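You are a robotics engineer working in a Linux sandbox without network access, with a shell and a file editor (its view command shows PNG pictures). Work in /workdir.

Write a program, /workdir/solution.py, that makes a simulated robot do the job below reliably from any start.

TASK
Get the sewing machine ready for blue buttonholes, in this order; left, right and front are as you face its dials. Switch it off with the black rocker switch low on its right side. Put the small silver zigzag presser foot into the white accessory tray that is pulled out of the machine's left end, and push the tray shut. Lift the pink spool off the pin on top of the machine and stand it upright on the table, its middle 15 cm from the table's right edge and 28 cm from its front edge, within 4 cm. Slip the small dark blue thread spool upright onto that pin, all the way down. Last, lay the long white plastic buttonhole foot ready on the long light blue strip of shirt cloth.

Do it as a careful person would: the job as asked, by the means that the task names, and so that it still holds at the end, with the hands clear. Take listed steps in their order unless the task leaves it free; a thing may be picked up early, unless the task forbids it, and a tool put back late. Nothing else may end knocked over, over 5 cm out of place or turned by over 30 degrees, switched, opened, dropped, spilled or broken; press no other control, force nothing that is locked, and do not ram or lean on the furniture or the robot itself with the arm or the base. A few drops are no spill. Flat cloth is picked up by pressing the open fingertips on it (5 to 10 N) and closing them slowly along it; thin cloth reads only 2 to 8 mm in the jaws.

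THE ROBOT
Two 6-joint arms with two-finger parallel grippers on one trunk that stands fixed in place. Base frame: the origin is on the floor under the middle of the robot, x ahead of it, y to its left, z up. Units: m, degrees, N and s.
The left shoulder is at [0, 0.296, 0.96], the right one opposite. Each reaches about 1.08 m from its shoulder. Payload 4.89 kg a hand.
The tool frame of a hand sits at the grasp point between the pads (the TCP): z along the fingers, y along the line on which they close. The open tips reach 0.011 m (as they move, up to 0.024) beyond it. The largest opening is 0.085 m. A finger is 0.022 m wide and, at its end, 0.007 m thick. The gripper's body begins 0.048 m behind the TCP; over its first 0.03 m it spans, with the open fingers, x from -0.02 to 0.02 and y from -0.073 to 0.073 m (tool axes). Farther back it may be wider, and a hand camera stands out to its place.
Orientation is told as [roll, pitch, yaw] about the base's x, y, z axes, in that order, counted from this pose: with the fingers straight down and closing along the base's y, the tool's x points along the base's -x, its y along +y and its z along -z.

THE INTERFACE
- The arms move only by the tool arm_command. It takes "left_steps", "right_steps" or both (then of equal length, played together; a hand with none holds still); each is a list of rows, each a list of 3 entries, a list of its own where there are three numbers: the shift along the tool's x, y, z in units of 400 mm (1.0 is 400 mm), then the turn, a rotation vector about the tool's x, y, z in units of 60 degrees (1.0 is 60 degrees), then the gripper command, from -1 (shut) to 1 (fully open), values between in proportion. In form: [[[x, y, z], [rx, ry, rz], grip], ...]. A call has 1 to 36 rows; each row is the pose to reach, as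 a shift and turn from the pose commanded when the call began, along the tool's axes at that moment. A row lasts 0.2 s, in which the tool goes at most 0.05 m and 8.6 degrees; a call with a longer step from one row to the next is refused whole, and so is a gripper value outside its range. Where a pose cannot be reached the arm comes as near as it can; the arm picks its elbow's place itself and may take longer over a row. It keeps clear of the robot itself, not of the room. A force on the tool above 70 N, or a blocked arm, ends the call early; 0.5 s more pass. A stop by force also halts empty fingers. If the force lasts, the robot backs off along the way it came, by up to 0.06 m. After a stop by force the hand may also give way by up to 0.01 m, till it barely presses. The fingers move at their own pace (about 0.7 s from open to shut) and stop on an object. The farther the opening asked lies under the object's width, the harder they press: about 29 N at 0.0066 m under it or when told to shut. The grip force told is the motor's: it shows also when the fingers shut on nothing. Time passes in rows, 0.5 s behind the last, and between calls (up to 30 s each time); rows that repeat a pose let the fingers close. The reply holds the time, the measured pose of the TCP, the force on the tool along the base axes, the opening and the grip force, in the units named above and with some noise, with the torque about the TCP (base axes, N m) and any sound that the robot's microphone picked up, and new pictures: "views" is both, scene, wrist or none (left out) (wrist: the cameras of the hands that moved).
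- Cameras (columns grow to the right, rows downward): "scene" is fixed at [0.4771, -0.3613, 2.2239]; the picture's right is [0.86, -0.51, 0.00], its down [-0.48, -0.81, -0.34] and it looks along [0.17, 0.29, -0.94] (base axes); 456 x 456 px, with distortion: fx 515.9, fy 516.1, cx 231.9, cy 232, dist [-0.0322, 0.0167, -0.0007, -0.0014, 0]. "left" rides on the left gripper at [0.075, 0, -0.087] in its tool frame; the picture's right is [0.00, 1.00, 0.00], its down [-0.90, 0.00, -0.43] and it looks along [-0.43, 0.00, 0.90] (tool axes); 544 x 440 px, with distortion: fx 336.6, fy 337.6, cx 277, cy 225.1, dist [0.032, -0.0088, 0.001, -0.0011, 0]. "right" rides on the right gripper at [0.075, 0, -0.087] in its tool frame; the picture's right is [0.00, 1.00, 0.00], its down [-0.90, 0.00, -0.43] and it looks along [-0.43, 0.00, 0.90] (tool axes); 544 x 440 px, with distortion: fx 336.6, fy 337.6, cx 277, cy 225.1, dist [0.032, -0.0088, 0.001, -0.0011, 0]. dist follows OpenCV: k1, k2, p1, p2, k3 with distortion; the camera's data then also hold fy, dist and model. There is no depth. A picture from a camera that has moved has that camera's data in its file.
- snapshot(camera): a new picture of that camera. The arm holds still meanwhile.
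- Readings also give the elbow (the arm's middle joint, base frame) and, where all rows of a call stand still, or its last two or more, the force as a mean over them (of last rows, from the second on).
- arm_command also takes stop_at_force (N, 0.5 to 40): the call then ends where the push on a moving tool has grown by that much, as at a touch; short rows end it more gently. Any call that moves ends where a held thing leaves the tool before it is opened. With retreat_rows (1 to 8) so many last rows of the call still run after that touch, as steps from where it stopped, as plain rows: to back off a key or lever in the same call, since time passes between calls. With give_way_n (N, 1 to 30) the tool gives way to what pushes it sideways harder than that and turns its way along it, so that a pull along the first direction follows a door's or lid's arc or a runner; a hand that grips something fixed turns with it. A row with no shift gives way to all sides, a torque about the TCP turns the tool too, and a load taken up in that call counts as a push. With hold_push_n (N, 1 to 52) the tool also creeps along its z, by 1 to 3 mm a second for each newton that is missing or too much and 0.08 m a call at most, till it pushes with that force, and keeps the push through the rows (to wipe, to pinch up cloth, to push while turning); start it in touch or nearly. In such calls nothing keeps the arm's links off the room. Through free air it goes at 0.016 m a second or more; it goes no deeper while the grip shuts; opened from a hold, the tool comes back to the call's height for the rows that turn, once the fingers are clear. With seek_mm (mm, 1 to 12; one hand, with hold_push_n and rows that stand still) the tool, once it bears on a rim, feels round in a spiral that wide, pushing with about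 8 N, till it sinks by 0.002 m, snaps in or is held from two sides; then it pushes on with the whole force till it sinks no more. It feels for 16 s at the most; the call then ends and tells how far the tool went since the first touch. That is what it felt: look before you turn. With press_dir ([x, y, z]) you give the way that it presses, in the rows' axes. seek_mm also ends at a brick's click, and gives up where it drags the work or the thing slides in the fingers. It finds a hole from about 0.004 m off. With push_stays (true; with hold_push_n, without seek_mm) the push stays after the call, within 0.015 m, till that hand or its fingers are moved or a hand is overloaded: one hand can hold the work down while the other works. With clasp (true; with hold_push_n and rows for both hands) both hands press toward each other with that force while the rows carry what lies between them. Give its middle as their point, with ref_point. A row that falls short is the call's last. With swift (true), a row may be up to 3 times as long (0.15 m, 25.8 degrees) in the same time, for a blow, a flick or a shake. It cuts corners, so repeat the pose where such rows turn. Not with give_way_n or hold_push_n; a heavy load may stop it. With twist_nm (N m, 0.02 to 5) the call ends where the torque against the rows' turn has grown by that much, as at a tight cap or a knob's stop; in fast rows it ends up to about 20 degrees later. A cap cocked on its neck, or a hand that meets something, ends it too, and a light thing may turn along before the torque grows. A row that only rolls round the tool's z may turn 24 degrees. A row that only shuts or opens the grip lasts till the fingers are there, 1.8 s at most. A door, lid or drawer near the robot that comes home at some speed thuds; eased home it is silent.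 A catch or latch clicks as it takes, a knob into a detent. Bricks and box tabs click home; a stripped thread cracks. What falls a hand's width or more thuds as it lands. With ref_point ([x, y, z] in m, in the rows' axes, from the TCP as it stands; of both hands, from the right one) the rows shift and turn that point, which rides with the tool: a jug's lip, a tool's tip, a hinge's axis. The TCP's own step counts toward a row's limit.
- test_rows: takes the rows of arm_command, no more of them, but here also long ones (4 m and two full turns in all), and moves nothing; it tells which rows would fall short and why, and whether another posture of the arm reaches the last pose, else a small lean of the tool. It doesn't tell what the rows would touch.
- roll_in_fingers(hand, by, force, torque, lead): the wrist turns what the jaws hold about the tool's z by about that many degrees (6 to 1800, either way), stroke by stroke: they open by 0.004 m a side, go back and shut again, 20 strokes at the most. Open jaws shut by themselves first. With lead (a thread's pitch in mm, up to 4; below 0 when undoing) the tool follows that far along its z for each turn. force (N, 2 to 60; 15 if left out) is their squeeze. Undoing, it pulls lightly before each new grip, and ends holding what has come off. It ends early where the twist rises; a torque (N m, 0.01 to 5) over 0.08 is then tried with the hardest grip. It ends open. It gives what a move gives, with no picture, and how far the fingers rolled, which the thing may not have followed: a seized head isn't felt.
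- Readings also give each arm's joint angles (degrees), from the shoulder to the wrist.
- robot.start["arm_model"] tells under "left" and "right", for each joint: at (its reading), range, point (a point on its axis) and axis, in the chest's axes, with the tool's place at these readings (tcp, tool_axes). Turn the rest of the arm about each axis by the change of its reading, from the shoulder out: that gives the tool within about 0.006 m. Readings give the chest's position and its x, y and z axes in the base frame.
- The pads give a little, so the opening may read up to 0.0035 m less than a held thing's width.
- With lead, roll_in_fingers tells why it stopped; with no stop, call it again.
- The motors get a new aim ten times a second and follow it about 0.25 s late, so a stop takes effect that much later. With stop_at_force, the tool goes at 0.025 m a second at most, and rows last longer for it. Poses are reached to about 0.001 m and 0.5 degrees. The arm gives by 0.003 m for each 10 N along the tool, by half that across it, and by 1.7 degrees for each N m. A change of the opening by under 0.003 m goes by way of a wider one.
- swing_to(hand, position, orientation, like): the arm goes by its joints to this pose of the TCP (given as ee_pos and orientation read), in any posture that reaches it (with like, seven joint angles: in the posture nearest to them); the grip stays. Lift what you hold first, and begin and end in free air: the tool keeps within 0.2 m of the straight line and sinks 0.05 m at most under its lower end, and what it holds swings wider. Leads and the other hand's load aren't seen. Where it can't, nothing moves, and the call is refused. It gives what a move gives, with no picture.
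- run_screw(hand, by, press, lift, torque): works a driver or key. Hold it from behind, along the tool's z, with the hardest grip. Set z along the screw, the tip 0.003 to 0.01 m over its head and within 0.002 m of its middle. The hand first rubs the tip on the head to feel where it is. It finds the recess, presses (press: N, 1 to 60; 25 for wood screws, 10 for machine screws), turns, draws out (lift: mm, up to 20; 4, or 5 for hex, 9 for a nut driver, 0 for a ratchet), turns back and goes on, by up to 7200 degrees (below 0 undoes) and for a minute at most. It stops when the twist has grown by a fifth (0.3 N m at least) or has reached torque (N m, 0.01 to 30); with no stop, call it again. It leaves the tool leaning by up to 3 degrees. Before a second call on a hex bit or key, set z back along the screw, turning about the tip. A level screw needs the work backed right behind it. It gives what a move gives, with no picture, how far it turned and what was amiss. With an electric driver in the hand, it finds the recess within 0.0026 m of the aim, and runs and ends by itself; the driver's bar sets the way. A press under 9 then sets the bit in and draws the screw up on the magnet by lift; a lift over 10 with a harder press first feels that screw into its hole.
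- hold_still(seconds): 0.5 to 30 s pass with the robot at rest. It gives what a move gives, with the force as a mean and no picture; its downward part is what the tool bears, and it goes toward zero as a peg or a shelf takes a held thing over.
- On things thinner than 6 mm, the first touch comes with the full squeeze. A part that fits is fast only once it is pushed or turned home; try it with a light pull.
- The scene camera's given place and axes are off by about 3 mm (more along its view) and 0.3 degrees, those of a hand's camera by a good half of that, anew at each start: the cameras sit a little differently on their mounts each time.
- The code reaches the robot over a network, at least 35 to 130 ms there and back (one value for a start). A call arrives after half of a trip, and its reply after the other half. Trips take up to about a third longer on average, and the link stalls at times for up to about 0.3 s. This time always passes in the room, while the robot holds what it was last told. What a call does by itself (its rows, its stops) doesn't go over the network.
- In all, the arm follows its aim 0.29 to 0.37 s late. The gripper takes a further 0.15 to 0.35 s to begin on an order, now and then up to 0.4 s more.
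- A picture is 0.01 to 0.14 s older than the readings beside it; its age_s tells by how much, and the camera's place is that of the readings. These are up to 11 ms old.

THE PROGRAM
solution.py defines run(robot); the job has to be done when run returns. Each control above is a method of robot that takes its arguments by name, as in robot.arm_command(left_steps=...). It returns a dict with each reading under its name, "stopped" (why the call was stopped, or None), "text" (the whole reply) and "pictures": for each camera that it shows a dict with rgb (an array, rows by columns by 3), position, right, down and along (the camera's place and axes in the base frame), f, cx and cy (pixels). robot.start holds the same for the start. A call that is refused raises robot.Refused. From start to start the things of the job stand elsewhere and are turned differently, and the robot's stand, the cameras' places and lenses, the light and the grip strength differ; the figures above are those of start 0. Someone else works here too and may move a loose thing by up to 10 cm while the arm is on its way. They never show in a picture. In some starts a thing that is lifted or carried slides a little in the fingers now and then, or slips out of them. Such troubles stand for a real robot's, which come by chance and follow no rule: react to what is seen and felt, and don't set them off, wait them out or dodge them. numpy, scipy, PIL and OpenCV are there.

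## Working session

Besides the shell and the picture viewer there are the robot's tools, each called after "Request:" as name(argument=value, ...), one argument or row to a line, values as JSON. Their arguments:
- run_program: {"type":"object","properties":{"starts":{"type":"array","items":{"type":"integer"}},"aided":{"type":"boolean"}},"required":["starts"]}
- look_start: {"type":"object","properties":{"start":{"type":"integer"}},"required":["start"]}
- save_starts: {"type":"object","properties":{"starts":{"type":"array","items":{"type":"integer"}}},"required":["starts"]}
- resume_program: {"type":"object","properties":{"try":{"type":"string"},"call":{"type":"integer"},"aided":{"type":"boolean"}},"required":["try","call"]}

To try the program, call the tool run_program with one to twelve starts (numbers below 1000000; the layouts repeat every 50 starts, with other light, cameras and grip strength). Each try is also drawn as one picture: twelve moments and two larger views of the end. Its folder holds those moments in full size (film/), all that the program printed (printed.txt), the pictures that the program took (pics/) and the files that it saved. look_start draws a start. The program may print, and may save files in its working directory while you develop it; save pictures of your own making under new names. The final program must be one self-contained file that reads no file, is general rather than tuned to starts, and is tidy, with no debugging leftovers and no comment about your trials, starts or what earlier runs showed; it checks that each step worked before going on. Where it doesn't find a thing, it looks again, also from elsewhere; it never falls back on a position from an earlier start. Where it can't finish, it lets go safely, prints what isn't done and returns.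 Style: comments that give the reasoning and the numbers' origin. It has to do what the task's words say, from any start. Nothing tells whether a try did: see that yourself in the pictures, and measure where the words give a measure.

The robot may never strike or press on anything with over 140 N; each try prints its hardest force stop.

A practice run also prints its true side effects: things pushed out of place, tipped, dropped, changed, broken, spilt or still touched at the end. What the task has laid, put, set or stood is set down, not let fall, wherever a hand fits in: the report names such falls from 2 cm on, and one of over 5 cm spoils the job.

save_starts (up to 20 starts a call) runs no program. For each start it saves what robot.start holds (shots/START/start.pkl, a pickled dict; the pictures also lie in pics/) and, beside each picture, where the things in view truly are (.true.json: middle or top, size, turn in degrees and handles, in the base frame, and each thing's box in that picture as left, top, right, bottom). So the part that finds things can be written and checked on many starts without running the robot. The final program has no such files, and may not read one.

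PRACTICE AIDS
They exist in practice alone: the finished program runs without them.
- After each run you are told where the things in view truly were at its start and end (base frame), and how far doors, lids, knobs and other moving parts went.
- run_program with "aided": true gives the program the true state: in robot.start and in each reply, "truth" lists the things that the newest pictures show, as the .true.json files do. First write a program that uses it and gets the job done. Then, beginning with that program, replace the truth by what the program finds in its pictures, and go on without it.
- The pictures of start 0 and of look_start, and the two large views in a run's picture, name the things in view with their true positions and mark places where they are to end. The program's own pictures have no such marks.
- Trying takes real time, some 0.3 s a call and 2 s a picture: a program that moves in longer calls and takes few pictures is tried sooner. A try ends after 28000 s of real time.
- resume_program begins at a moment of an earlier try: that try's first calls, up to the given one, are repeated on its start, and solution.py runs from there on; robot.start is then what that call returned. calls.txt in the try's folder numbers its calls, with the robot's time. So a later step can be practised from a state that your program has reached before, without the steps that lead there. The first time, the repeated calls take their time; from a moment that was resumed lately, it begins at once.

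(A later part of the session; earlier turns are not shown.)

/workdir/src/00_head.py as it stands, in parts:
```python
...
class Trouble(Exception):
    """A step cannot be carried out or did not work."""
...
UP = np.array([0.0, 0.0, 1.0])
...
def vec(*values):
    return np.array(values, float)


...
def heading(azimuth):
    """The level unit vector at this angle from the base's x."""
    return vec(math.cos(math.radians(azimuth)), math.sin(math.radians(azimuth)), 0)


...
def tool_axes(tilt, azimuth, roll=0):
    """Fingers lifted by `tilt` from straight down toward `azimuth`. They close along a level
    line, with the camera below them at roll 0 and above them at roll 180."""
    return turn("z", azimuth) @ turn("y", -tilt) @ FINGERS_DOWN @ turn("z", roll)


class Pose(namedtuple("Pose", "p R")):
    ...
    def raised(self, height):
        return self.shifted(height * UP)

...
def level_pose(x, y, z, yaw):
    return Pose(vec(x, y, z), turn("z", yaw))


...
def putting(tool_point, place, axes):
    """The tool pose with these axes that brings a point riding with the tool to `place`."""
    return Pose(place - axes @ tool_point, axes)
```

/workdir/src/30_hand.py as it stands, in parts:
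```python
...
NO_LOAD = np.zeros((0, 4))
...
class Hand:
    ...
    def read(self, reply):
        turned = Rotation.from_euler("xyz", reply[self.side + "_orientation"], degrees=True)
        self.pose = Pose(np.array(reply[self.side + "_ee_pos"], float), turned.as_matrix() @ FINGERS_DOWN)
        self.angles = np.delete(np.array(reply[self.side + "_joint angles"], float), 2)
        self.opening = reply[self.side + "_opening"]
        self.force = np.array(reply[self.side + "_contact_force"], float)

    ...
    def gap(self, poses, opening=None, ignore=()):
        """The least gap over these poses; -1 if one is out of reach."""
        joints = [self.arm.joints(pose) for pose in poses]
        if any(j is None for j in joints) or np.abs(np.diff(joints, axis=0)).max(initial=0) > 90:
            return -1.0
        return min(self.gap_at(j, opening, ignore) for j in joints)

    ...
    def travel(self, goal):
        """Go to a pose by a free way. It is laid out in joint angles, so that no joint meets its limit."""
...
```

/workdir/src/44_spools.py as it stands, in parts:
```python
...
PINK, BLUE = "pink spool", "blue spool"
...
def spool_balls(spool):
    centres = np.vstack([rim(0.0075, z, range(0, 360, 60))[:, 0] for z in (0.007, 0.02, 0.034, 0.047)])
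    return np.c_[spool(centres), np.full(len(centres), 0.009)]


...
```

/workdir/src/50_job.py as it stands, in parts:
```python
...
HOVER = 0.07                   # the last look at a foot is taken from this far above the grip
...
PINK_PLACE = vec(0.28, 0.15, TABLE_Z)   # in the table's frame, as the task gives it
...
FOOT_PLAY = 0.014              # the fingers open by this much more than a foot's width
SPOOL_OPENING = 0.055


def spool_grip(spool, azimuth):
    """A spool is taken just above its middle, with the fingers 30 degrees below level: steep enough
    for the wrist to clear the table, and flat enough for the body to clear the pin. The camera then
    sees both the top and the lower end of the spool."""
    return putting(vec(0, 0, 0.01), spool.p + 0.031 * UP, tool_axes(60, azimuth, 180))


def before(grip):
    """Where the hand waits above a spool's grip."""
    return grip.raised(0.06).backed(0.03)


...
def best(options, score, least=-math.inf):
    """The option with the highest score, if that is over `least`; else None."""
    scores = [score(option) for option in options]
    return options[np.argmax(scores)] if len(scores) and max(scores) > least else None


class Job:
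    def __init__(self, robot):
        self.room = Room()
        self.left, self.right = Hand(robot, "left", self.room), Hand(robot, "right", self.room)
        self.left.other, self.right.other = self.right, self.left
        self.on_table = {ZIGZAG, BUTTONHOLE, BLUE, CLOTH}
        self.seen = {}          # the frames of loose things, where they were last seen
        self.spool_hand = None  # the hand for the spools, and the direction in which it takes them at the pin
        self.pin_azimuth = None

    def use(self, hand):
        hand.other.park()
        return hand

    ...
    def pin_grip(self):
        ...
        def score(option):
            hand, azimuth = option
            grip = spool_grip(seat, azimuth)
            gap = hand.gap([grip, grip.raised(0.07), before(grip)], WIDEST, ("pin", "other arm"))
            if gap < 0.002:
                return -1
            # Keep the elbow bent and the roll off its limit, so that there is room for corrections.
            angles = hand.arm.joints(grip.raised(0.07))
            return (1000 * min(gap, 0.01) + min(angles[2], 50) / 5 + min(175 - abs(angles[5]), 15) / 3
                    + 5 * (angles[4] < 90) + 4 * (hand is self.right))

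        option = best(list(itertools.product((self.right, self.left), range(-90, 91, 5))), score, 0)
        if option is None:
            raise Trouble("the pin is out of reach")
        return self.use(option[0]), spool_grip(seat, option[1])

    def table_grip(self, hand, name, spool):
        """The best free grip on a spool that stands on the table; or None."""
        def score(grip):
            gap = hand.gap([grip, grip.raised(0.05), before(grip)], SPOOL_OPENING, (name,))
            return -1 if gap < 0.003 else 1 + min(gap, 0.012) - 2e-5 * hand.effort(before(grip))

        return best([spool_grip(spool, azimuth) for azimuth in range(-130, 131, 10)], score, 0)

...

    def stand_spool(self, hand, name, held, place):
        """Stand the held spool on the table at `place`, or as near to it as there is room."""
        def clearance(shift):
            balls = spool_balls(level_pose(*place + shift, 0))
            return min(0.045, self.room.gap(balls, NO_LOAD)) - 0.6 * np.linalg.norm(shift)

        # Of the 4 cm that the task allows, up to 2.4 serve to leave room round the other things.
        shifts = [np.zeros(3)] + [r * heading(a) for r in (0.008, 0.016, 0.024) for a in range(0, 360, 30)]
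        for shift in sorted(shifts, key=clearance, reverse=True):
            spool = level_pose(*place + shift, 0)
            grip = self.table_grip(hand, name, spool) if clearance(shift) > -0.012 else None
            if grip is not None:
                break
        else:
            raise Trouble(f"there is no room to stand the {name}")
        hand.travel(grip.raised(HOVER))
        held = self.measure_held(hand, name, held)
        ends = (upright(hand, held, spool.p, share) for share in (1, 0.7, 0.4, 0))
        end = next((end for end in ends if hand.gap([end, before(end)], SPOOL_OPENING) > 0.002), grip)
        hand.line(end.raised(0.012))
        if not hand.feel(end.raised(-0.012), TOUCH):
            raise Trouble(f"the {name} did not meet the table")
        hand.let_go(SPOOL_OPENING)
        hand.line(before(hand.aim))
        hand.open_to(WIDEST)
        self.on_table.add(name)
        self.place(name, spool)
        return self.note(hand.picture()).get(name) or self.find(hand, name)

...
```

```bash
cd /workdir && cat src/45_things.py spy.py e4.py mk.sh sets.py runlog.py dev.py t9.py t10.py
```

```text
# ---------------------------------------------------------------------------------------------
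# Seeing the loose things on the table
# ---------------------------------------------------------------------------------------------
# A foot's frame lies on the table under its middle, with x along it. Its parts are rectangles
# (x from, x to, y from, y to) in millimetres, measured on rectified pictures of it.

ZIGZAG, BUTTONHOLE, CLOTH = "zigzag foot", "buttonhole foot", "cloth"
BODY = {ZIGZAG: [(-15.5, 15.5, -8, 8)],
        BUTTONHOLE: [(-53.5, 53.5, 7, 10.4), (-53.5, 53.5, -10.4, -7),    # the rails
                     (-53.5, -21, -7, 7), (17, 53.5, -7, 7),              # between them, beside the window
                     (-72, -53.5, -8, 8),                                 # the button guide
                     (-31, -25, -14.5, -10), (-9, -4, -14.5, -10)]}       # two tabs on one rail
CLOTH_SIZE = vec(0.24, 0.09)


def foot_balls(foot, name):
    """Balls in the foot's corners and along its sides."""
    points = [(x, y, 3) for x0, x1, y0, y1 in BODY[name] for y in {min(y0 + 3, y1 - 3), max(y0 + 3, y1 - 3)}
              for x in np.linspace(x0 + 3, x1 - 3, math.ceil((x1 - x0) / 7))]
    return np.c_[foot(np.array(points) / 1000), np.full(len(points), 0.004)]


def stencil(body, margin):
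    """A mask with one pixel a millimetre, indexed by x and y, with the thing's middle at its centre."""
    half = math.ceil(np.abs(body).max() + margin) + 2
    x, y = np.ogrid[-half:half + 1, -half:half + 1]
    return np.clip(sum(np.clip(np.minimum(x - x0, x1 - x) + 0.5, 0, 1) * np.clip(np.minimum(y - y0, y1 - y) + 0.5, 0, 1)
                       for x0, x1, y0, y1 in body), 0, 1).astype(np.float32)


def matches(feature, mask, margin, yaws, count):
    """Where a map is high under a mask and low in a margin round it: the best (x, y, yaw), in map
    pixels and degrees."""
    border = cv2.dilate(mask, disc(margin)) - mask
    kernel = mask / mask.sum() - border / border.sum()
    centre = (len(mask) // 2,) * 2
    scores = np.array([cv2.filter2D(feature, -1, cv2.warpAffine(kernel, cv2.getRotationMatrix2D(centre, yaw, 1), mask.shape),
                                    borderType=cv2.BORDER_CONSTANT) for yaw in yaws])
    best, found = scores.max(axis=0), []
    for _ in range(count):
        x, y = np.unravel_index(best.argmax(), best.shape)
        found.append((x, y, yaws[scores[:, x, y].argmax()]))
        cv2.circle(best, (int(y), int(x)), 15, -1, -1)
    return found


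class TableView:
    """The frames of the loose things that one picture shows on the table, by name, in `things`."""

    def __init__(self, picture, room, names):
        self.picture, self.room = picture, room
        self.colours = Colours(picture, room.machine)
        # Maps have one pixel a millimetre, and reach from the table's edges to beside the machine.
        self.points = room.table(grid(np.arange(600) / 1000, np.arange(650) / 1000, TABLE_Z))
        self.things = self.find_upright_spools()
        for name, find in ((CLOTH, self.find_cloth), (BUTTONHOLE, self.find_buttonhole_foot), (ZIGZAG, self.find_zigzag_foot)):
            self.things[name] = find() if name in names else None
            self.things = {name: frame for name, frame in self.things.items() if name in names and frame is not None}

    def map(self, channel, height):
        """The channel as it would look from straight above if all lay at this height."""
        points = self.points + height * UP
        fine = self.picture.focal[0] * 0.001 / (self.picture.camera.p[2] - TABLE_Z)
        pixels = self.picture.pixels(points).astype(np.float32)
        shown = cv2.remap(self.picture.free, pixels, None, cv2.INTER_NEAREST)
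        shown &= cv2.resize(np.uint8(self.room.in_sight(self.picture.camera.p, points[2::5, 2::5])), shown.shape[::-1])
        return cv2.remap(cv2.GaussianBlur(np.float32(channel), (0, 0), 0.45 * max(fine, 1)), pixels, None, cv2.INTER_LINEAR) * shown

    def frame(self, x, y, yaw):
        return self.room.table @ level_pose(x / 1000, y / 1000, TABLE_Z, yaw)

    def mean(self, feature, frame, part):
        """The mean of a map over a rectangle of a thing's frame."""
        x0, x1, y0, y1 = part
        points = frame(grid(np.arange(x0, x1 + 0.1), np.arange(y0, y1 + 0.1)) / 1000)
        return nearest(feature, self.room.table.local(points)[..., 1::-1] * 1000).mean()

    def refined(self, feature, mask, margin, x, y, yaw):
        """The best match to the degree, close to a rough one."""
        half = len(mask) // 2 + 4
        patch = cv2.getRectSubPix(feature, (2 * half + 1,) * 2, (float(y), float(x)))
        dx, dy, yaw = matches(patch, mask, margin, np.arange(yaw - 10, yaw + 10.1), 1)[0]
        return self.frame(x + dx - half, y + dy - half, yaw)

    def find_upright_spools(self):
        """A white disc with a dark hole at the spool's height, and thread of one colour below it."""
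        picture = self.picture
        white = self.map(self.colours.white, SPOOL_HEIGHT)
        radius = np.hypot(*np.ogrid[-22:23, -22:23]) / 1000
        spools = {}
        for x, y, _ in matches(white, np.float32((radius > HOLE_RADIUS) & (radius < SPOOL_RADIUS)), 4, [0], 4):
            spool = fit_flange(picture, self.frame(x, y, 0), [0.003, 0.003, 1e-5])
            if spool is not None:
                spools.setdefault(spool_name(picture, spool), spool)
                picture.hide(spool([rim(SPOOL_RADIUS + 0.002, z, range(0, 360, 30))[:, 0] for z in (0, SPOOL_HEIGHT)]))
        return spools

    def find_cloth(self):
        """The box round the light blue, if it has the strip's size. The strip's sides wave by 1 cm."""
        cloth = cv2.morphologyEx(np.uint8(self.map(self.colours.cloth, 0.001) > 0.5), cv2.MORPH_OPEN, disc(4))
        _, labels, stats, _ = cv2.connectedComponentsWithStats(cloth)
        pieces = np.flatnonzero(stats[:, cv2.CC_STAT_AREA] > 2000)[1:]   # the foot may cut it in two
        if not len(pieces):
            return None
        centre, size, angle = cv2.minAreaRect(np.float32(np.argwhere(np.isin(labels, pieces))))
        if np.abs(vec(max(size), min(size)) / 1000 - CLOTH_SIZE).max() > 0.03:
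            return None
        return self.frame(*centre, angle + 90 * (size[0] < size[1]))

    def find_buttonhole_foot(self):
        white = self.map(self.colours.white, 0.004)
        mask = stencil(BODY[BUTTONHOLE], 6)
        for found in matches(white, mask, 6, np.arange(0, 360, 6), 3):
            foot = self.refined(white, mask, 6, *found)
            solid = min(self.mean(white, foot, part) for part in ((-70, -55, -6, 6), (-50, -24, -8, 8), (20, 51, -8, 8)))
            beside = max(self.mean(white, foot, part) for part in ((-50, 50, 15, 18), (0, 50, -18, -15), (-14, 10, -2, 2)))
            if solid > 0.55 and beside < 0.4:
                return foot
        return None

    def find_zigzag_foot(self):
        return None


# ---- development only ----
import pickle,sys,time,traceback
LOG=[]
def _where():
    return '/'.join(f.name for f in traceback.extract_stack() if hasattr(Job,f.name) and f.name not in('attempt','__init__','note','use'))
class Spy:
    def __init__(s,robot):
        s.r=robot; s.start={**globals().get('START0',{}),**robot.start}; s.Refused=robot.Refused; s.T={}; s.take(robot.start); s.n=0; s.last={}; s.job=None
    def take(s,r):
        th=r.get('truth')
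        if isinstance(th,dict): th=th['things']
        s.now=th
        for t in th or []:
            n=t['name']
            if n=='thread spool':
                s.T['spools']=[u for u in th if u['name']==n]; continue
            if n=='accessory tray' and 'top' in t: n='trayfloor'
            s.T[n]=t
    def arm_command(s,**k):
        r=s.r.arm_command(**k); s.n+=1; h='left' if 'left_steps' in k else 'right'
        extra=[l for l in r['text'].split('\n') if not l.startswith(('left_','right_','time_s','chest'))]
        st=(r['stopped'] or ''); st='TOUCH' if 'as much as was asked' in st else st[:110]
        print(' ',s.n,r['time_s'],h[0],len(k[h+'_steps']),*[f'{a[:4]}={b}' for a,b in k.items() if 'steps' not in a],r[h+'_ee_pos'],r[h+'_orientation'],'F',r[h+'_contact_force'],'w',r[h+'_opening'],st,*[l for l in extra if 'heard' in l or 'seek' in l or 'felt' in l or 'short' in l],_where().split('/')[-1])
        s.watch(r)
        s.last[h]={k:v for k,v in r.items() if k.startswith(h)}
        return r
    def watch(s,r):
        th=r.get('truth') or []
        if isinstance(th,dict): th=th['things']
        old=s.__dict__.setdefault('old',{})
        for n in ('zigzag presser foot','white buttonhole foot','shirt placket strip','thread spool'):
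            now=[(t['centre'],t.get('tilt')) for t in th if t['name']==n]
            for c,tl in now:
                far=min(np.linalg.norm(np.array(c)-r[h+'_ee_pos']) for h in('left','right') if h+'_ee_pos' in r)
                if n in old and old[n] and len(old[n])>=len(now) and min(np.linalg.norm(np.array(c)-o[0]) for o in old[n])>.004 and far>.05: print('   ! MOVED',n,old[n],'->',c,tl)
            if len(now)>=len(old.get(n,[])): old[n]=now
    def test_rows(s,**k):
        r=s.r.test_rows(**k); s.n+=1
        if 'every row' not in r['text']: print(' ',s.n,'TEST',r['text'][:250])
        return r
    def snapshot(s,camera):
        r=s.r.snapshot(camera=camera); s.n+=1; s.take(r); j=s.job; tag=_where() or s.tag
        LOG.append(dict(n=s.n,camera=camera,tag=tag,truth=s.now,last=s.last.get(camera,{k:v for k,v in s.start.items() if k.startswith(camera)}),
             machine=j and j.room.machine and tuple(j.room.machine),table=j and j.room.table and tuple(j.room.table),tray_out=j and j.room.tray_out,on_table=j and set(j.on_table)))
        pickle.dump(LOG,open('log.pkl','wb'))
        print(' ',s.n,'snapshot',camera,tag)
        return r
    tag=''
def _r(v):
    if isinstance(v,Pose): return f'P{v.p.round(4).tolist()} yaw {v.yaw:.1f} lean {np.degrees(v.R[:2,2]).round(1).tolist()}'
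    if isinstance(v,np.ndarray): return str(v.round(4).tolist())
    if isinstance(v,(tuple,list)): return '('+', '.join(_r(x) for x in v)+')'
    if isinstance(v,dict): return '{'+', '.join(f'{k}: {_r(x)}' for k,x in v.items())+'}'
    return str(v)
def _trace(name):
    f=globals()[name]
    def g(*a,**k):
        t=time.process_time(); v=f(*a,**k); print('   =',name,_r(v),f'{time.process_time()-t:.1f}s'); return v
    globals()[name]=g
for _n in('find_mount_error','fit_machine','find_table','find_rocker','find_tray','bin_change','find_pin','fit_held_spool'): _trace(_n)
NAMES={ZIGZAG:'zigzag presser foot',BUTTONHOLE:'white buttonhole foot',CLOTH:'shirt placket strip'}
ORACLE=set()
_note=Job.note
def note(self,picture):
    t0=time.process_time(); things=_note(self,picture); spy=self.left.robot; out=[]
    for name in self.on_table:
        ts=[t for t in spy.now or [] if t['name']==NAMES.get(name,'thread spool') and t['centre'][2]<.9]
        f=things.get(name)
        if name in ORACLE and ts and picture.shows(np.array(ts[0]['centre'])):
            things[name]=level_pose(*ts[0]['centre'][:2],TABLE_Z,ts[0]['yaw']-90); self.place(name,things[name])
        if f is None: out.append(f'{name[:4]} -'+('?' if ts else '')); continue
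        if not ts: out.append(f'{name[:4]} {f.p[:2].round(4)} {f.yaw:.0f}'); continue
        t=min(ts,key=lambda t:distance(np.array(t['centre']),f.p))
        out.append(f"{name[:4]} {f.p[:2].round(3)} err {((f.p-t['centre'])[:2]*1000).round(1)}"+(f" {(f.yaw-t['yaw']+180)%180-90:.0f}" if name in BODY else ''))
    print('   = note',' | '.join(sorted(out)),f'{time.process_time()-t0:.1f}s')
    return things
Job.note=note
_init=Job.__init__
def init(self,robot): _init(self,robot); robot.job=self
Job.__init__=init
_run=run
def run(robot): _run(Spy(robot))
ORACLE={ZIGZAG}
# usage: mk.sh exp.py [start]  -> solution.py for practice
cat src/[0-9]*.py > solution.py
python3 - "$2" >> solution.py <<'P'
import pickle,sys
if sys.argv[1]:
    s=pickle.load(open(f'/workdir/shots/{sys.argv[1]}/start.pkl','rb'))
    print('\nSTART0=',repr({k:s[k] for k in('arm_model','chest position')}))
P
cat spy.py $1 >> solution.py
# picture sets with calibration and truth
import os,pickle,glob
from dev import *
import sys
from truth import *
from runlog import runlog
S=into(globals())
_c=pickle.load(open('calib.pkl','rb')) if os.path.exists('calib.pkl') else {}
def calib(path):
    if path not in _c:
        e=find_mount_error(Picture(data(path))); _c[path]=None if e is None else (e.p,e.R); pickle.dump(_c,open('calib.pkl','wb'))
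    return None if _c[path] is None else Pose(*_c[path])
def pic(path,cal=None,opening=.085):
    p=Picture(data(path),calib(cal or path)); hide_fingers(p,opening); p.path=path; return p
def shot(s,h): return pic(f'shots/{s}/pics/000_{h}')
def machine(s): return level_pose(*(np.array(truth(s%50)['table right end']['top'])-[-.185,.116,.76]),0)
def runpics(run,*tags):
    L=runlog('runs/'+run); first={}
    out=[]
    for l in L:
        first.setdefault(l['camera'],l['path'])
        if not tags or any(t in l['tag'] for t in tags):
            p=pic(l['path'],first[l['camera']],l['last'][l['camera']+'_opening']); p.log=l; out.append(p)
    return out
def room_of(s):
    r=Room(); r.machine=machine(s); r.table=r.machine.shifted(vec(-.515,-.074,0)); return r
import pickle,glob,os
def runlog(d):
    L=pickle.load(open(d+'/log.pkl','rb'))
    fs=[f[:-4] for f in sorted(glob.glob(d+'/pics/*.png'),key=lambda f:int(os.path.basename(f).split('_')[0])) if not os.path.basename(f).startswith('000_')]
    for l,f in zip(L,fs): l['path']=f
    return [l for l in L if 'path' in l]
if __name__=='__main__':
    import sys,cv2
    from mont import mont
    L=runlog(sys.argv[1]); ims=[]
    for l in L:
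        if any(k in l['tag'] for k in sys.argv[4:]) or len(sys.argv)<5:
            im=cv2.imread(l['path']+'.png'); cv2.putText(im,os.path.basename(l['path'])+' '+l['tag'],(4,16),0,.55,(0,255,255),1,cv2.LINE_AA); ims.append(im)
    mont(ims,int(sys.argv[2]),'v/a.png',float(sys.argv[3])); print(len(ims))
import glob,json,cv2,numpy as np,types,sys
def load(upto='99'):
    m=types.ModuleType('sol'); sys.modules['sol']=m
    for f in sorted(glob.glob('/workdir/src/[0-9]*.py')):
        if f.split('/')[-1][:2]<=upto: exec(compile(open(f).read(),f,'exec'),m.__dict__)
    return m
def data(path):
    path=path.replace('.png','')
    d=json.load(open(path+'.json')); d['rgb']=cv2.imread(path+'.png')[...,::-1]; return d
def bgr(pic): return np.ascontiguousarray(pic.rgb[...,::-1].clip(0,255).astype(np.uint8))
def overlay(pic,uv,box=None,k=3,gamma=.7,col=(0,255,0)):
    im=(255*(bgr(pic)/255.)**gamma).astype(np.uint8)
    x0,y0,x1,y1=box or (0,0,im.shape[1],im.shape[0])
    x0=max(0,x0);y0=max(0,y0)
    o=cv2.resize(im[y0:y1,x0:x1],None,fx=k,fy=k,interpolation=cv2.INTER_CUBIC)
    for u,v in np.reshape(uv,(-1,2)): cv2.circle(o,(int((u-x0+.5)*k*8),int((v-y0+.5)*k*8)),8,col,-1,cv2.LINE_AA,3)
    return o
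def into(g,upto='99'):
    m=load(upto); g.update({k:v for k,v in m.__dict__.items() if not k.startswith('__')}); return m
# offline: do all the planned poses and ways exist?
from sets import *
import time
class Fake:
    def __init__(s,st): s.start=st
    def test_rows(s,**k): return {'text':'ok'}
def play(self,poses,**o):
    self.aim=self.pose=poses[-1]; self.angles=self.arm.joints(self.pose,0); self.opening=(self.grip+1)/2*WIDEST; self.force=np.zeros(3); s=len(poses); self.rowsn=getattr(self,'rowsn',0)+s
Hand.play=play
def fr(t): return level_pose(*t['centre'][:2],.76,t['yaw']-90)
for s in map(int,sys.argv[1:]) if sys.argv[1:] else range(50):
  t0=time.time()
  try:
    T=truth(s); j=Job(Fake(start(s))); room=j.room; M=room.machine=machine(s); room.table=M.shifted(vec(-.515,-.074,0))
    j.place(BLUE,fr(T['blue'])); j.place(BUTTONHOLE,fr(T['white buttonhole foot'])); j.place(ZIGZAG,fr(T['zigzag presser foot']))
    z=j.foot_grip(j.left,ZIGZAG,j.seen[ZIGZAG]) is not None
    room.things.pop(ZIGZAG); room.tray_out=0
    j.left.park(); j.right.park()
    h,g=j.pin_grip(); h.travel(before(g)); ja=h.angles.round()
    goal=level_pose(*room.table(PINK_PLACE),0)
    h.load=spool_balls(g.inverse()@M.raised(PIN_SEAT_Z)); h.play([g.raised(.067)]); h.opening=.028
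    tg=j.table_grip(h,PINK,goal); h.rowsn=0; h.travel(tg.raised(.07)); r1=h.rowsn; jb=h.angles.round(); h.load=NO_LOAD; j.place(PINK,goal); h.play([before(tg)])
    h.travel(before(g)); bg=j.table_grip(h,BLUE,j.seen[BLUE]); h.travel(before(bg)); jc=h.angles.round()
    h.load=spool_balls(bg.inverse()@j.seen[BLUE]); room.things.pop(BLUE); h.play([bg.raised(.07)]); h.rowsn=0; h.travel(g.raised(.069)); h.load=NO_LOAD
    b=[j.foot_grip(k,BUTTONHOLE,j.seen[BUTTONHOLE]) is not None for k in(j.left,j.right)]
    print(s,M.p[:2].round(2),z,b,h.side,ja[2:],jb[4:],jc[4:],r1,h.rowsn,round(time.time()-t0,1),flush=True)
  except Exception as e: print(s,'FAIL',repr(e),flush=True)
exec(open('t9.py').read().split('for s in map')[0])
def sg(spool,az,tilt,hh): return putting(vec(0,0,.01),spool.p+hh*UP,tool_axes(tilt,az,180))
def quick(h,ps,ign):
    js=[h.arm.joints(p) for p in ps]
    if any(j is None for j in js) or js[0][5]*js[-1][5]<0: return -.099
    pads,rest,links=h.balls(js[0],.046)
    return h.room.gap(pads,np.vstack([rest,links]),ign)
for s in map(int,sys.argv[1:]):
    T=truth(s); j=Job(Fake(start(s))); room=j.room; M=room.machine=machine(s); room.table=M.shifted(vec(-.515,-.074,0))
    room.tray_out=0; h=j.right if s!=21 else j.left
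    out=[]
    for tilt,hh in((60,.031),(60,.037),(55,.036),(52,.036)):
        room.things={}; j.place(BLUE,fr(T['blue'])); j.place(BUTTONHOLE,fr(T['white buttonhole foot']))
        goal=level_pose(*room.table(PINK_PLACE),0)
        shifts=[np.zeros(3)]+[r*heading(a) for r in(.012,.024) for a in range(0,360,45)]
        sh=max(shifts,key=lambda d:min(.045,room.gap(spool_balls(goal.shifted(d)),NO_LOAD))-.6*np.linalg.norm(d)); goal=goal.shifted(sh)
        a=max(quick(h,[g:=sg(goal,az,tilt,hh),before(g)],()) for az in range(30,131,10))
        j.place(PINK,goal)
        b=max(quick(h,[g:=sg(j.seen[BLUE],az,tilt,hh),before(g)],(BLUE,)) for az in range(30,131,10))
        el=max([0]+[x[2] for az in range(-60,90,5) if (x:=h.arm.joints(sg(M.raised(PIN_SEAT_Z+.07),az,tilt,hh))) is not None and 0<x[5]<168])
        out.append((int(a*1000),int(b*1000),int(el)))
    print(s,out,flush=True)
```

```bash
cd /workdir && python3 - <<'E'
import re
p='src/50_job.py'; s=open(p).read()
s=s.replace('''SPOOL_OPENING = 0.055


def spool_grip(spool, azimuth):
    """A spool is taken just above its middle, with the fingers 30 degrees below level: steep enough
    for the wrist to clear the table, and flat enough for the body to clear the pin. The camera then
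    sees both the top and the lower end of the spool."""
    return putting(vec(0, 0, 0.01), spool.p + 0.031 * UP, tool_axes(60, azimuth, 180))
''','''SPOOL_OPENING = 0.046          # 8 mm of play on each side of a flange
SPOOL_TILTS = (52, 56, 60)


def spool_grip(spool, azimuth, tilt):
    """A spool is taken above its middle with slanted fingers. The steeper they are, the better they
    clear what lies on the table; from a tilt of 50 degrees on, the camera sees both the top and the
    lower end of the spool, and the flatter they are, the farther the arm reaches at the pin."""
    return putting(vec(0, 0, 0.01), spool.p + 0.036 * UP, tool_axes(tilt, azimuth, 180))
''')
s=s.replace('''        self.spool_hand = None  # the hand for the spools, and the direction in which it takes them at the pin
        self.pin_azimuth = None
''','''        self.spool_tilt = None  # of the fingers on a spool; the reach at the pin sets it
''')
s=s.replace('''            hand, azimuth = option
            grip = spool_grip(seat, azimuth)
''','''            hand, azimuth, tilt = option
            grip = spool_grip(seat, azimuth, tilt)
''')
s=s.replace('''                    + 5 * (angles[4] < 90) + 4 * (hand is self.right))

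        option = best(list(itertools.product((self.right, self.left), range(-90, 91, 5))), score, 0)
        if option is None:
            raise Trouble("the pin is out of reach")
        return self.use(option[0]), spool_grip(seat, option[1])
''','''                    + 5 * (angles[4] < 90) + 4 * (hand is self.right) + (60 - tilt) / 2)

        option = best(list(itertools.product((self.right, self.left), range(-90, 91, 5), SPOOL_TILTS)), score, 0)
        if option is None:
            raise Trouble("the pin is out of reach")
        hand, azimuth, self.spool_tilt = option
        return self.use(hand), spool_grip(seat, azimuth, self.spool_tilt)
''')
s=s.replace('''return best([spool_grip(spool, azimuth) for azimuth in range(-130, 131, 10)], score, 0)''','''return best([spool_grip(spool, azimuth, self.spool_tilt) for azimuth in range(-130, 131, 10)], score, 0)''')
s=s.replace('''    def stand_spool(self, hand, name, held, place):
        """Stand the held spool on the table at `place`, or as near to it as there is room."""
        def clearance(shift):
            balls = spool_balls(level_pose(*place + shift, 0))
            return min(0.045, self.room.gap(balls, NO_LOAD)) - 0.6 * np.linalg.norm(shift)

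        # Of the 4 cm that the task allows, up to 2.4 serve to leave room round the other things.
        shifts = [np.zeros(3)] + [r * heading(a) for r in (0.008, 0.016, 0.024) for a in range(0, 360, 30)]
        for shift in sorted(shifts, key=clearance, reverse=True):
            spool = level_pose(*place + shift, 0)
            grip = self.table_grip(hand, name, spool) if clearance(shift) > -0.012 else None
            if grip is not None:
                break
        else:
            raise Trouble(f"there is no room to stand the {name}")
        hand.travel(grip.raised(HOVER))
''','''    def standing_place(self, hand, name, place):
        """Where a spool can be stood, at `place` or as near to it as there is room, and the grip for that."""
        def clearance(shift):
            balls = spool_balls(level_pose(*place + shift, 0))
            return min(0.045, self.room.gap(balls, NO_LOAD)) - 0.6 * np.linalg.norm(shift)

        # Of the 4 cm that the task allows, up to 2.4 serve to leave room round the other things.
        shifts = [np.zeros(3)] + [r * heading(a) for r in (0.008, 0.016, 0.024) for a in range(0, 360, 30)]
        for shift in sorted(shifts, key=clearance, reverse=True):
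            spool = level_pose(*place + shift, 0)
            grip = self.table_grip(hand, name, spool) if clearance(shift) > -0.012 else None
            if grip is not None:
                return spool, grip
        raise Trouble(f"there is no room to stand the {name}")

    def stand_spool(self, hand, name, held, place):
        spool, grip = self.standing_place(hand, name, place)
        hand.travel(grip.raised(HOVER))
''')
open(p,'w').write(s)
p='t9.py'; s=open(p).read()
s=s.replace("tg=j.table_grip(h,PINK,goal); h.rowsn=0","goal,tg=j.standing_place(h,PINK,goal.p); sh=np.linalg.norm(goal.p-room.table(PINK_PLACE)); gp=h.gap([tg,before(tg)],SPOOL_OPENING); h.rowsn=0")
s=s.replace("h.side,ja[2:]","h.side,j.spool_tilt,round(sh*1000),round(gp*1000),ja[2:]")
open(p,'w').write(s)
E
(python3 t9.py $(seq 0 24) > /tmp/a.txt 2>&1 &) ; python3 t9.py $(seq 25 49) > /tmp/b.txt 2>&1; sleep 20; cat /tmp/a.txt /tmp/b.txt
```

```text
0 [ 1.02 -0.18] True [True, True] right 52 16 12 [ 44. 138.  67. 160.] [42. 61.] [38. 94.] 22 19 14.8
1 [ 0.87 -0.03] True [True, True] right 52 24 11 [ 68. 146.  62. 156.] [ 41. 114.] [ 38. 100.] 16 15 12.2
2 [0.82 0.02] True [True, True] right 52 0 18 [ 72. 147.  61. 155.] [ 39. 103.] [38. 94.] 16 16 11.5
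3 [0.92 0.12] True [True, False] right 52 8 29 [ 32. 132.  65. 159.] [38. 93.] [38. 93.] 18 19 12.0
4 [ 0.82 -0.03] True [True, True] right 52 24 25 [ 78. 150.  63. 156.] [ 40. 110.] [ 40. 110.] 15 19 13.5
5 [0.82 0.02] True [True, True] right 52 0 17 [ 72. 147.  61. 155.] [38. 87.] [38. 97.] 18 16 15.6
6 [ 0.77 -0.03] True [True, True] right 52 8 24 [ 87. 153.  63. 157.] [ 40. 113.] [38. 91.] 16 16 13.6
7 [ 0.87 -0.03] True [True, True] right 52 0 19 [ 68. 146.  62. 156.] [ 100. -172.] [38. 98.] 58 20 19.3
8 [ 0.87 -0.03] True [True, True] right 52 8 23 [ 68. 146.  62. 156.] [ 40. 110.] [38. 87.] 16 16 13.2
9 [ 1.02 -0.18] False [True, True] right 52 16 12 [ 44. 138.  67. 160.] [39. 75.] [38. 94.] 20 18 14.0
10 [ 0.77 -0.03] True [True, True] right 52 16 15 [ 87. 153.  63. 157.] [38. 82.] [38. 93.] 18 18 15.1
11 [ 0.87 -0.13] True [True, True] right 52 8 15 [ 77. 151.  65. 159.] [ 52. 142.] [ 39. 102.] 14 20 13.7
12 [ 0.77 -0.03] True [True, True] right 52 8 16 [ 87. 153.  63. 157.] [38. 97.] [38. 91.] 16 16 14.8
13 [0.92 0.02] True [True, True] right 52 16 7 [ 51. 140.  65. 158.] [ 46. 132.] [38. 90.] 18 18 13.7
14 [ 0.77 -0.03] True [True, True] right 52 0 15 [ 87. 153.  63. 157.] [38. 98.] [38. 90.] 16 16 15.2
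15 [ 0.87 -0.03] True [True, True] right 52 16 8 [ 68. 146.  62. 156.] [ 40. 112.] [38. 99.] 16 18 13.9
16 [ 0.92 -0.08] True [True, True] right 52 8 18 [ 62. 144.  63. 157.] [40. 71.] [38. 96.] 20 16 14.6
17 [ 0.87 -0.03] True [True, True] right 52 0 20 [ 68. 146.  62. 156.] [ 40. 111.] [38. 84.] 16 16 15.5
18 [ 0.97 -0.03] True [True, True] right 52 0 10 [ 43. 138.  66. 160.] [39. 76.] [43. 56.] 20 24 14.7
19 [ 0.77 -0.13] True [True, True] right 52 24 37 [ 94. 153.  61. 154.] [ 40. 110.] [38. 91.] 14 16 14.3
20 [ 0.77 -0.23] True [True, True] right 52 0 12 [100. 155.  63. 156.] [38. 93.] [59. 28.] 16 23 19.0
21 [1.02 0.02] True [True, False] left 56 0 12 [ 33. 142.  74. 169.] [44. 44.] [47. 39.] 25 26 14.3
22 [ 0.87 -0.08] True [True, True] right 52 8 15 [ 73. 149.  64. 157.] [39. 72.] [38. 96.] 20 16 14.1
23 [ 0.82 -0.08] True [True, True] right 52 8 13 [ 83. 152.  64. 158.] [122. -29.] [38. 92.] 45 17 18.6
24 [0.77 0.07] True [True, True] right 52 8 8 [ 77. 151.  65. 159.] [38. 81.] [38. 99.] 20 17 15.4
25 [ 1.02 -0.18] True [True, True] right 52 8 7 [ 44. 138.  67. 160.] [ 39. 106.] [38. 93.] 18 18 15.6
26 [ 0.97 -0.13] True [True, True] right 52 0 39 [ 54. 142.  65. 159.] [38. 95.] [50. 41.] 18 22 15.0
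27 [ 1.02 -0.18] True [True, True] right 52 0 24 [ 44. 138.  67. 160.] [42. 59.] [49. 42.] 22 24 15.7
28 [0.92 0.12] True [True, False] right 52 0 29 [ 32. 132.  65. 159.] [38. 94.] [38. 90.] 18 19 14.2
29 [ 0.82 -0.18] True [True, True] right 52 0 20 [ 89. 152.  62. 155.] [ 39. 104.] [55. 33.] 15 23 15.9
30 [ 0.87 -0.03] True [True, True] right 52 0 27 [ 68. 146.  62. 156.] [ 40. 111.] [38. 84.] 16 16 14.3
31 [ 0.97 -0.13] True [True, True] right 52 0 39 [ 54. 142.  65. 159.] [38. 95.] [52. 37.] 18 23 14.0
32 [0.92 0.12] True [True, False] right 52 0 29 [ 32. 132.  65. 159.] [38. 94.] [38. 90.] 18 19 12.6
33 [ 0.87 -0.08] True [True, True] right 52 24 10 [ 73. 149.  64. 157.] [ 48. 136.] [38. 91.] 14 17 14.7
34 [ 0.77 -0.13] True [True, True] right 52 0 10 [ 94. 153.  61. 154.] [ 72. 166.] [38. 98.] 14 16 12.7
35 [0.92 0.02] True [True, True] right 52 8 13 [ 51. 140.  65. 158.] [ 53. 143.] [ 43. 124.] 15 16 13.1
36 [0.92 0.02] True [True, True] right 52 16 26 [ 51. 140.  65. 158.] [38. 99.] [38. 98.] 18 19 14.2
37 [ 0.92 -0.08] True [True, True] right 52 0 38 [ 62. 144.  63. 157.] [ 39. 103.] [49. 42.] 18 22 13.9
38 [0.77 0.17] True [True, True] right 52 8 9 [ 61. 143.  62. 155.] [ 115. -158.] [ 41. 114.] 57 17 19.5
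39 [0.82 0.02] True [True, True] right 52 8 30 [ 72. 147.  61. 155.] [ 39. 102.] [ 38. 100.] 16 16 14.6
40 [ 0.87 -0.03] True [True, True] right 52 0 7 [ 68. 146.  62. 156.] [ 58. 151.] [ 38. 100.] 14 16 14.9
41 [ 0.82 -0.08] True [True, True] right 52 16 15 [ 83. 152.  64. 158.] [39. 74.] [38. 98.] 19 18 17.1
42 [ 0.87 -0.08] False [True, True] right 52 0 13 [ 73. 149.  64. 157.] [ 47. 134.] [38. 93.] 14 16 13.9
43 [ 0.92 -0.08] True [True, True] right 52 8 7 [ 62. 144.  64. 157.] [ 62. 156.] [38. 91.] 14 18 13.9
44 [0.87 0.02] True [True, True] right 52 16 15 [ 63. 146.  65. 159.] [38. 85.] [38. 96.] 20 19 13.0
45 [0.82 0.02] True [True, True] right 52 0 17 [ 72. 147.  61. 155.] [ 39. 103.] [38. 99.] 16 16 15.2
46 [0.82 0.02] True [True, True] right 52 0 39 [ 72. 147.  61. 155.] [ 39. 103.] [38. 95.] 16 17 14.0
47 [ 0.77 -0.13] True [True, True] right 52 0 30 [ 94. 153.  61. 154.] [38. 97.] [38. 90.] 16 15 15.0
48 [ 0.82 -0.08] True [True, True] right 52 0 39 [ 83. 152.  64. 158.] [ 39. 105.] [38. 86.] 16 17 13.0
49 [ 0.77 -0.03] True [True, True] right 52 8 22 [ 87. 153.  63. 157.] [ 41. 114.] [38. 96.] 16 16 14.8
```

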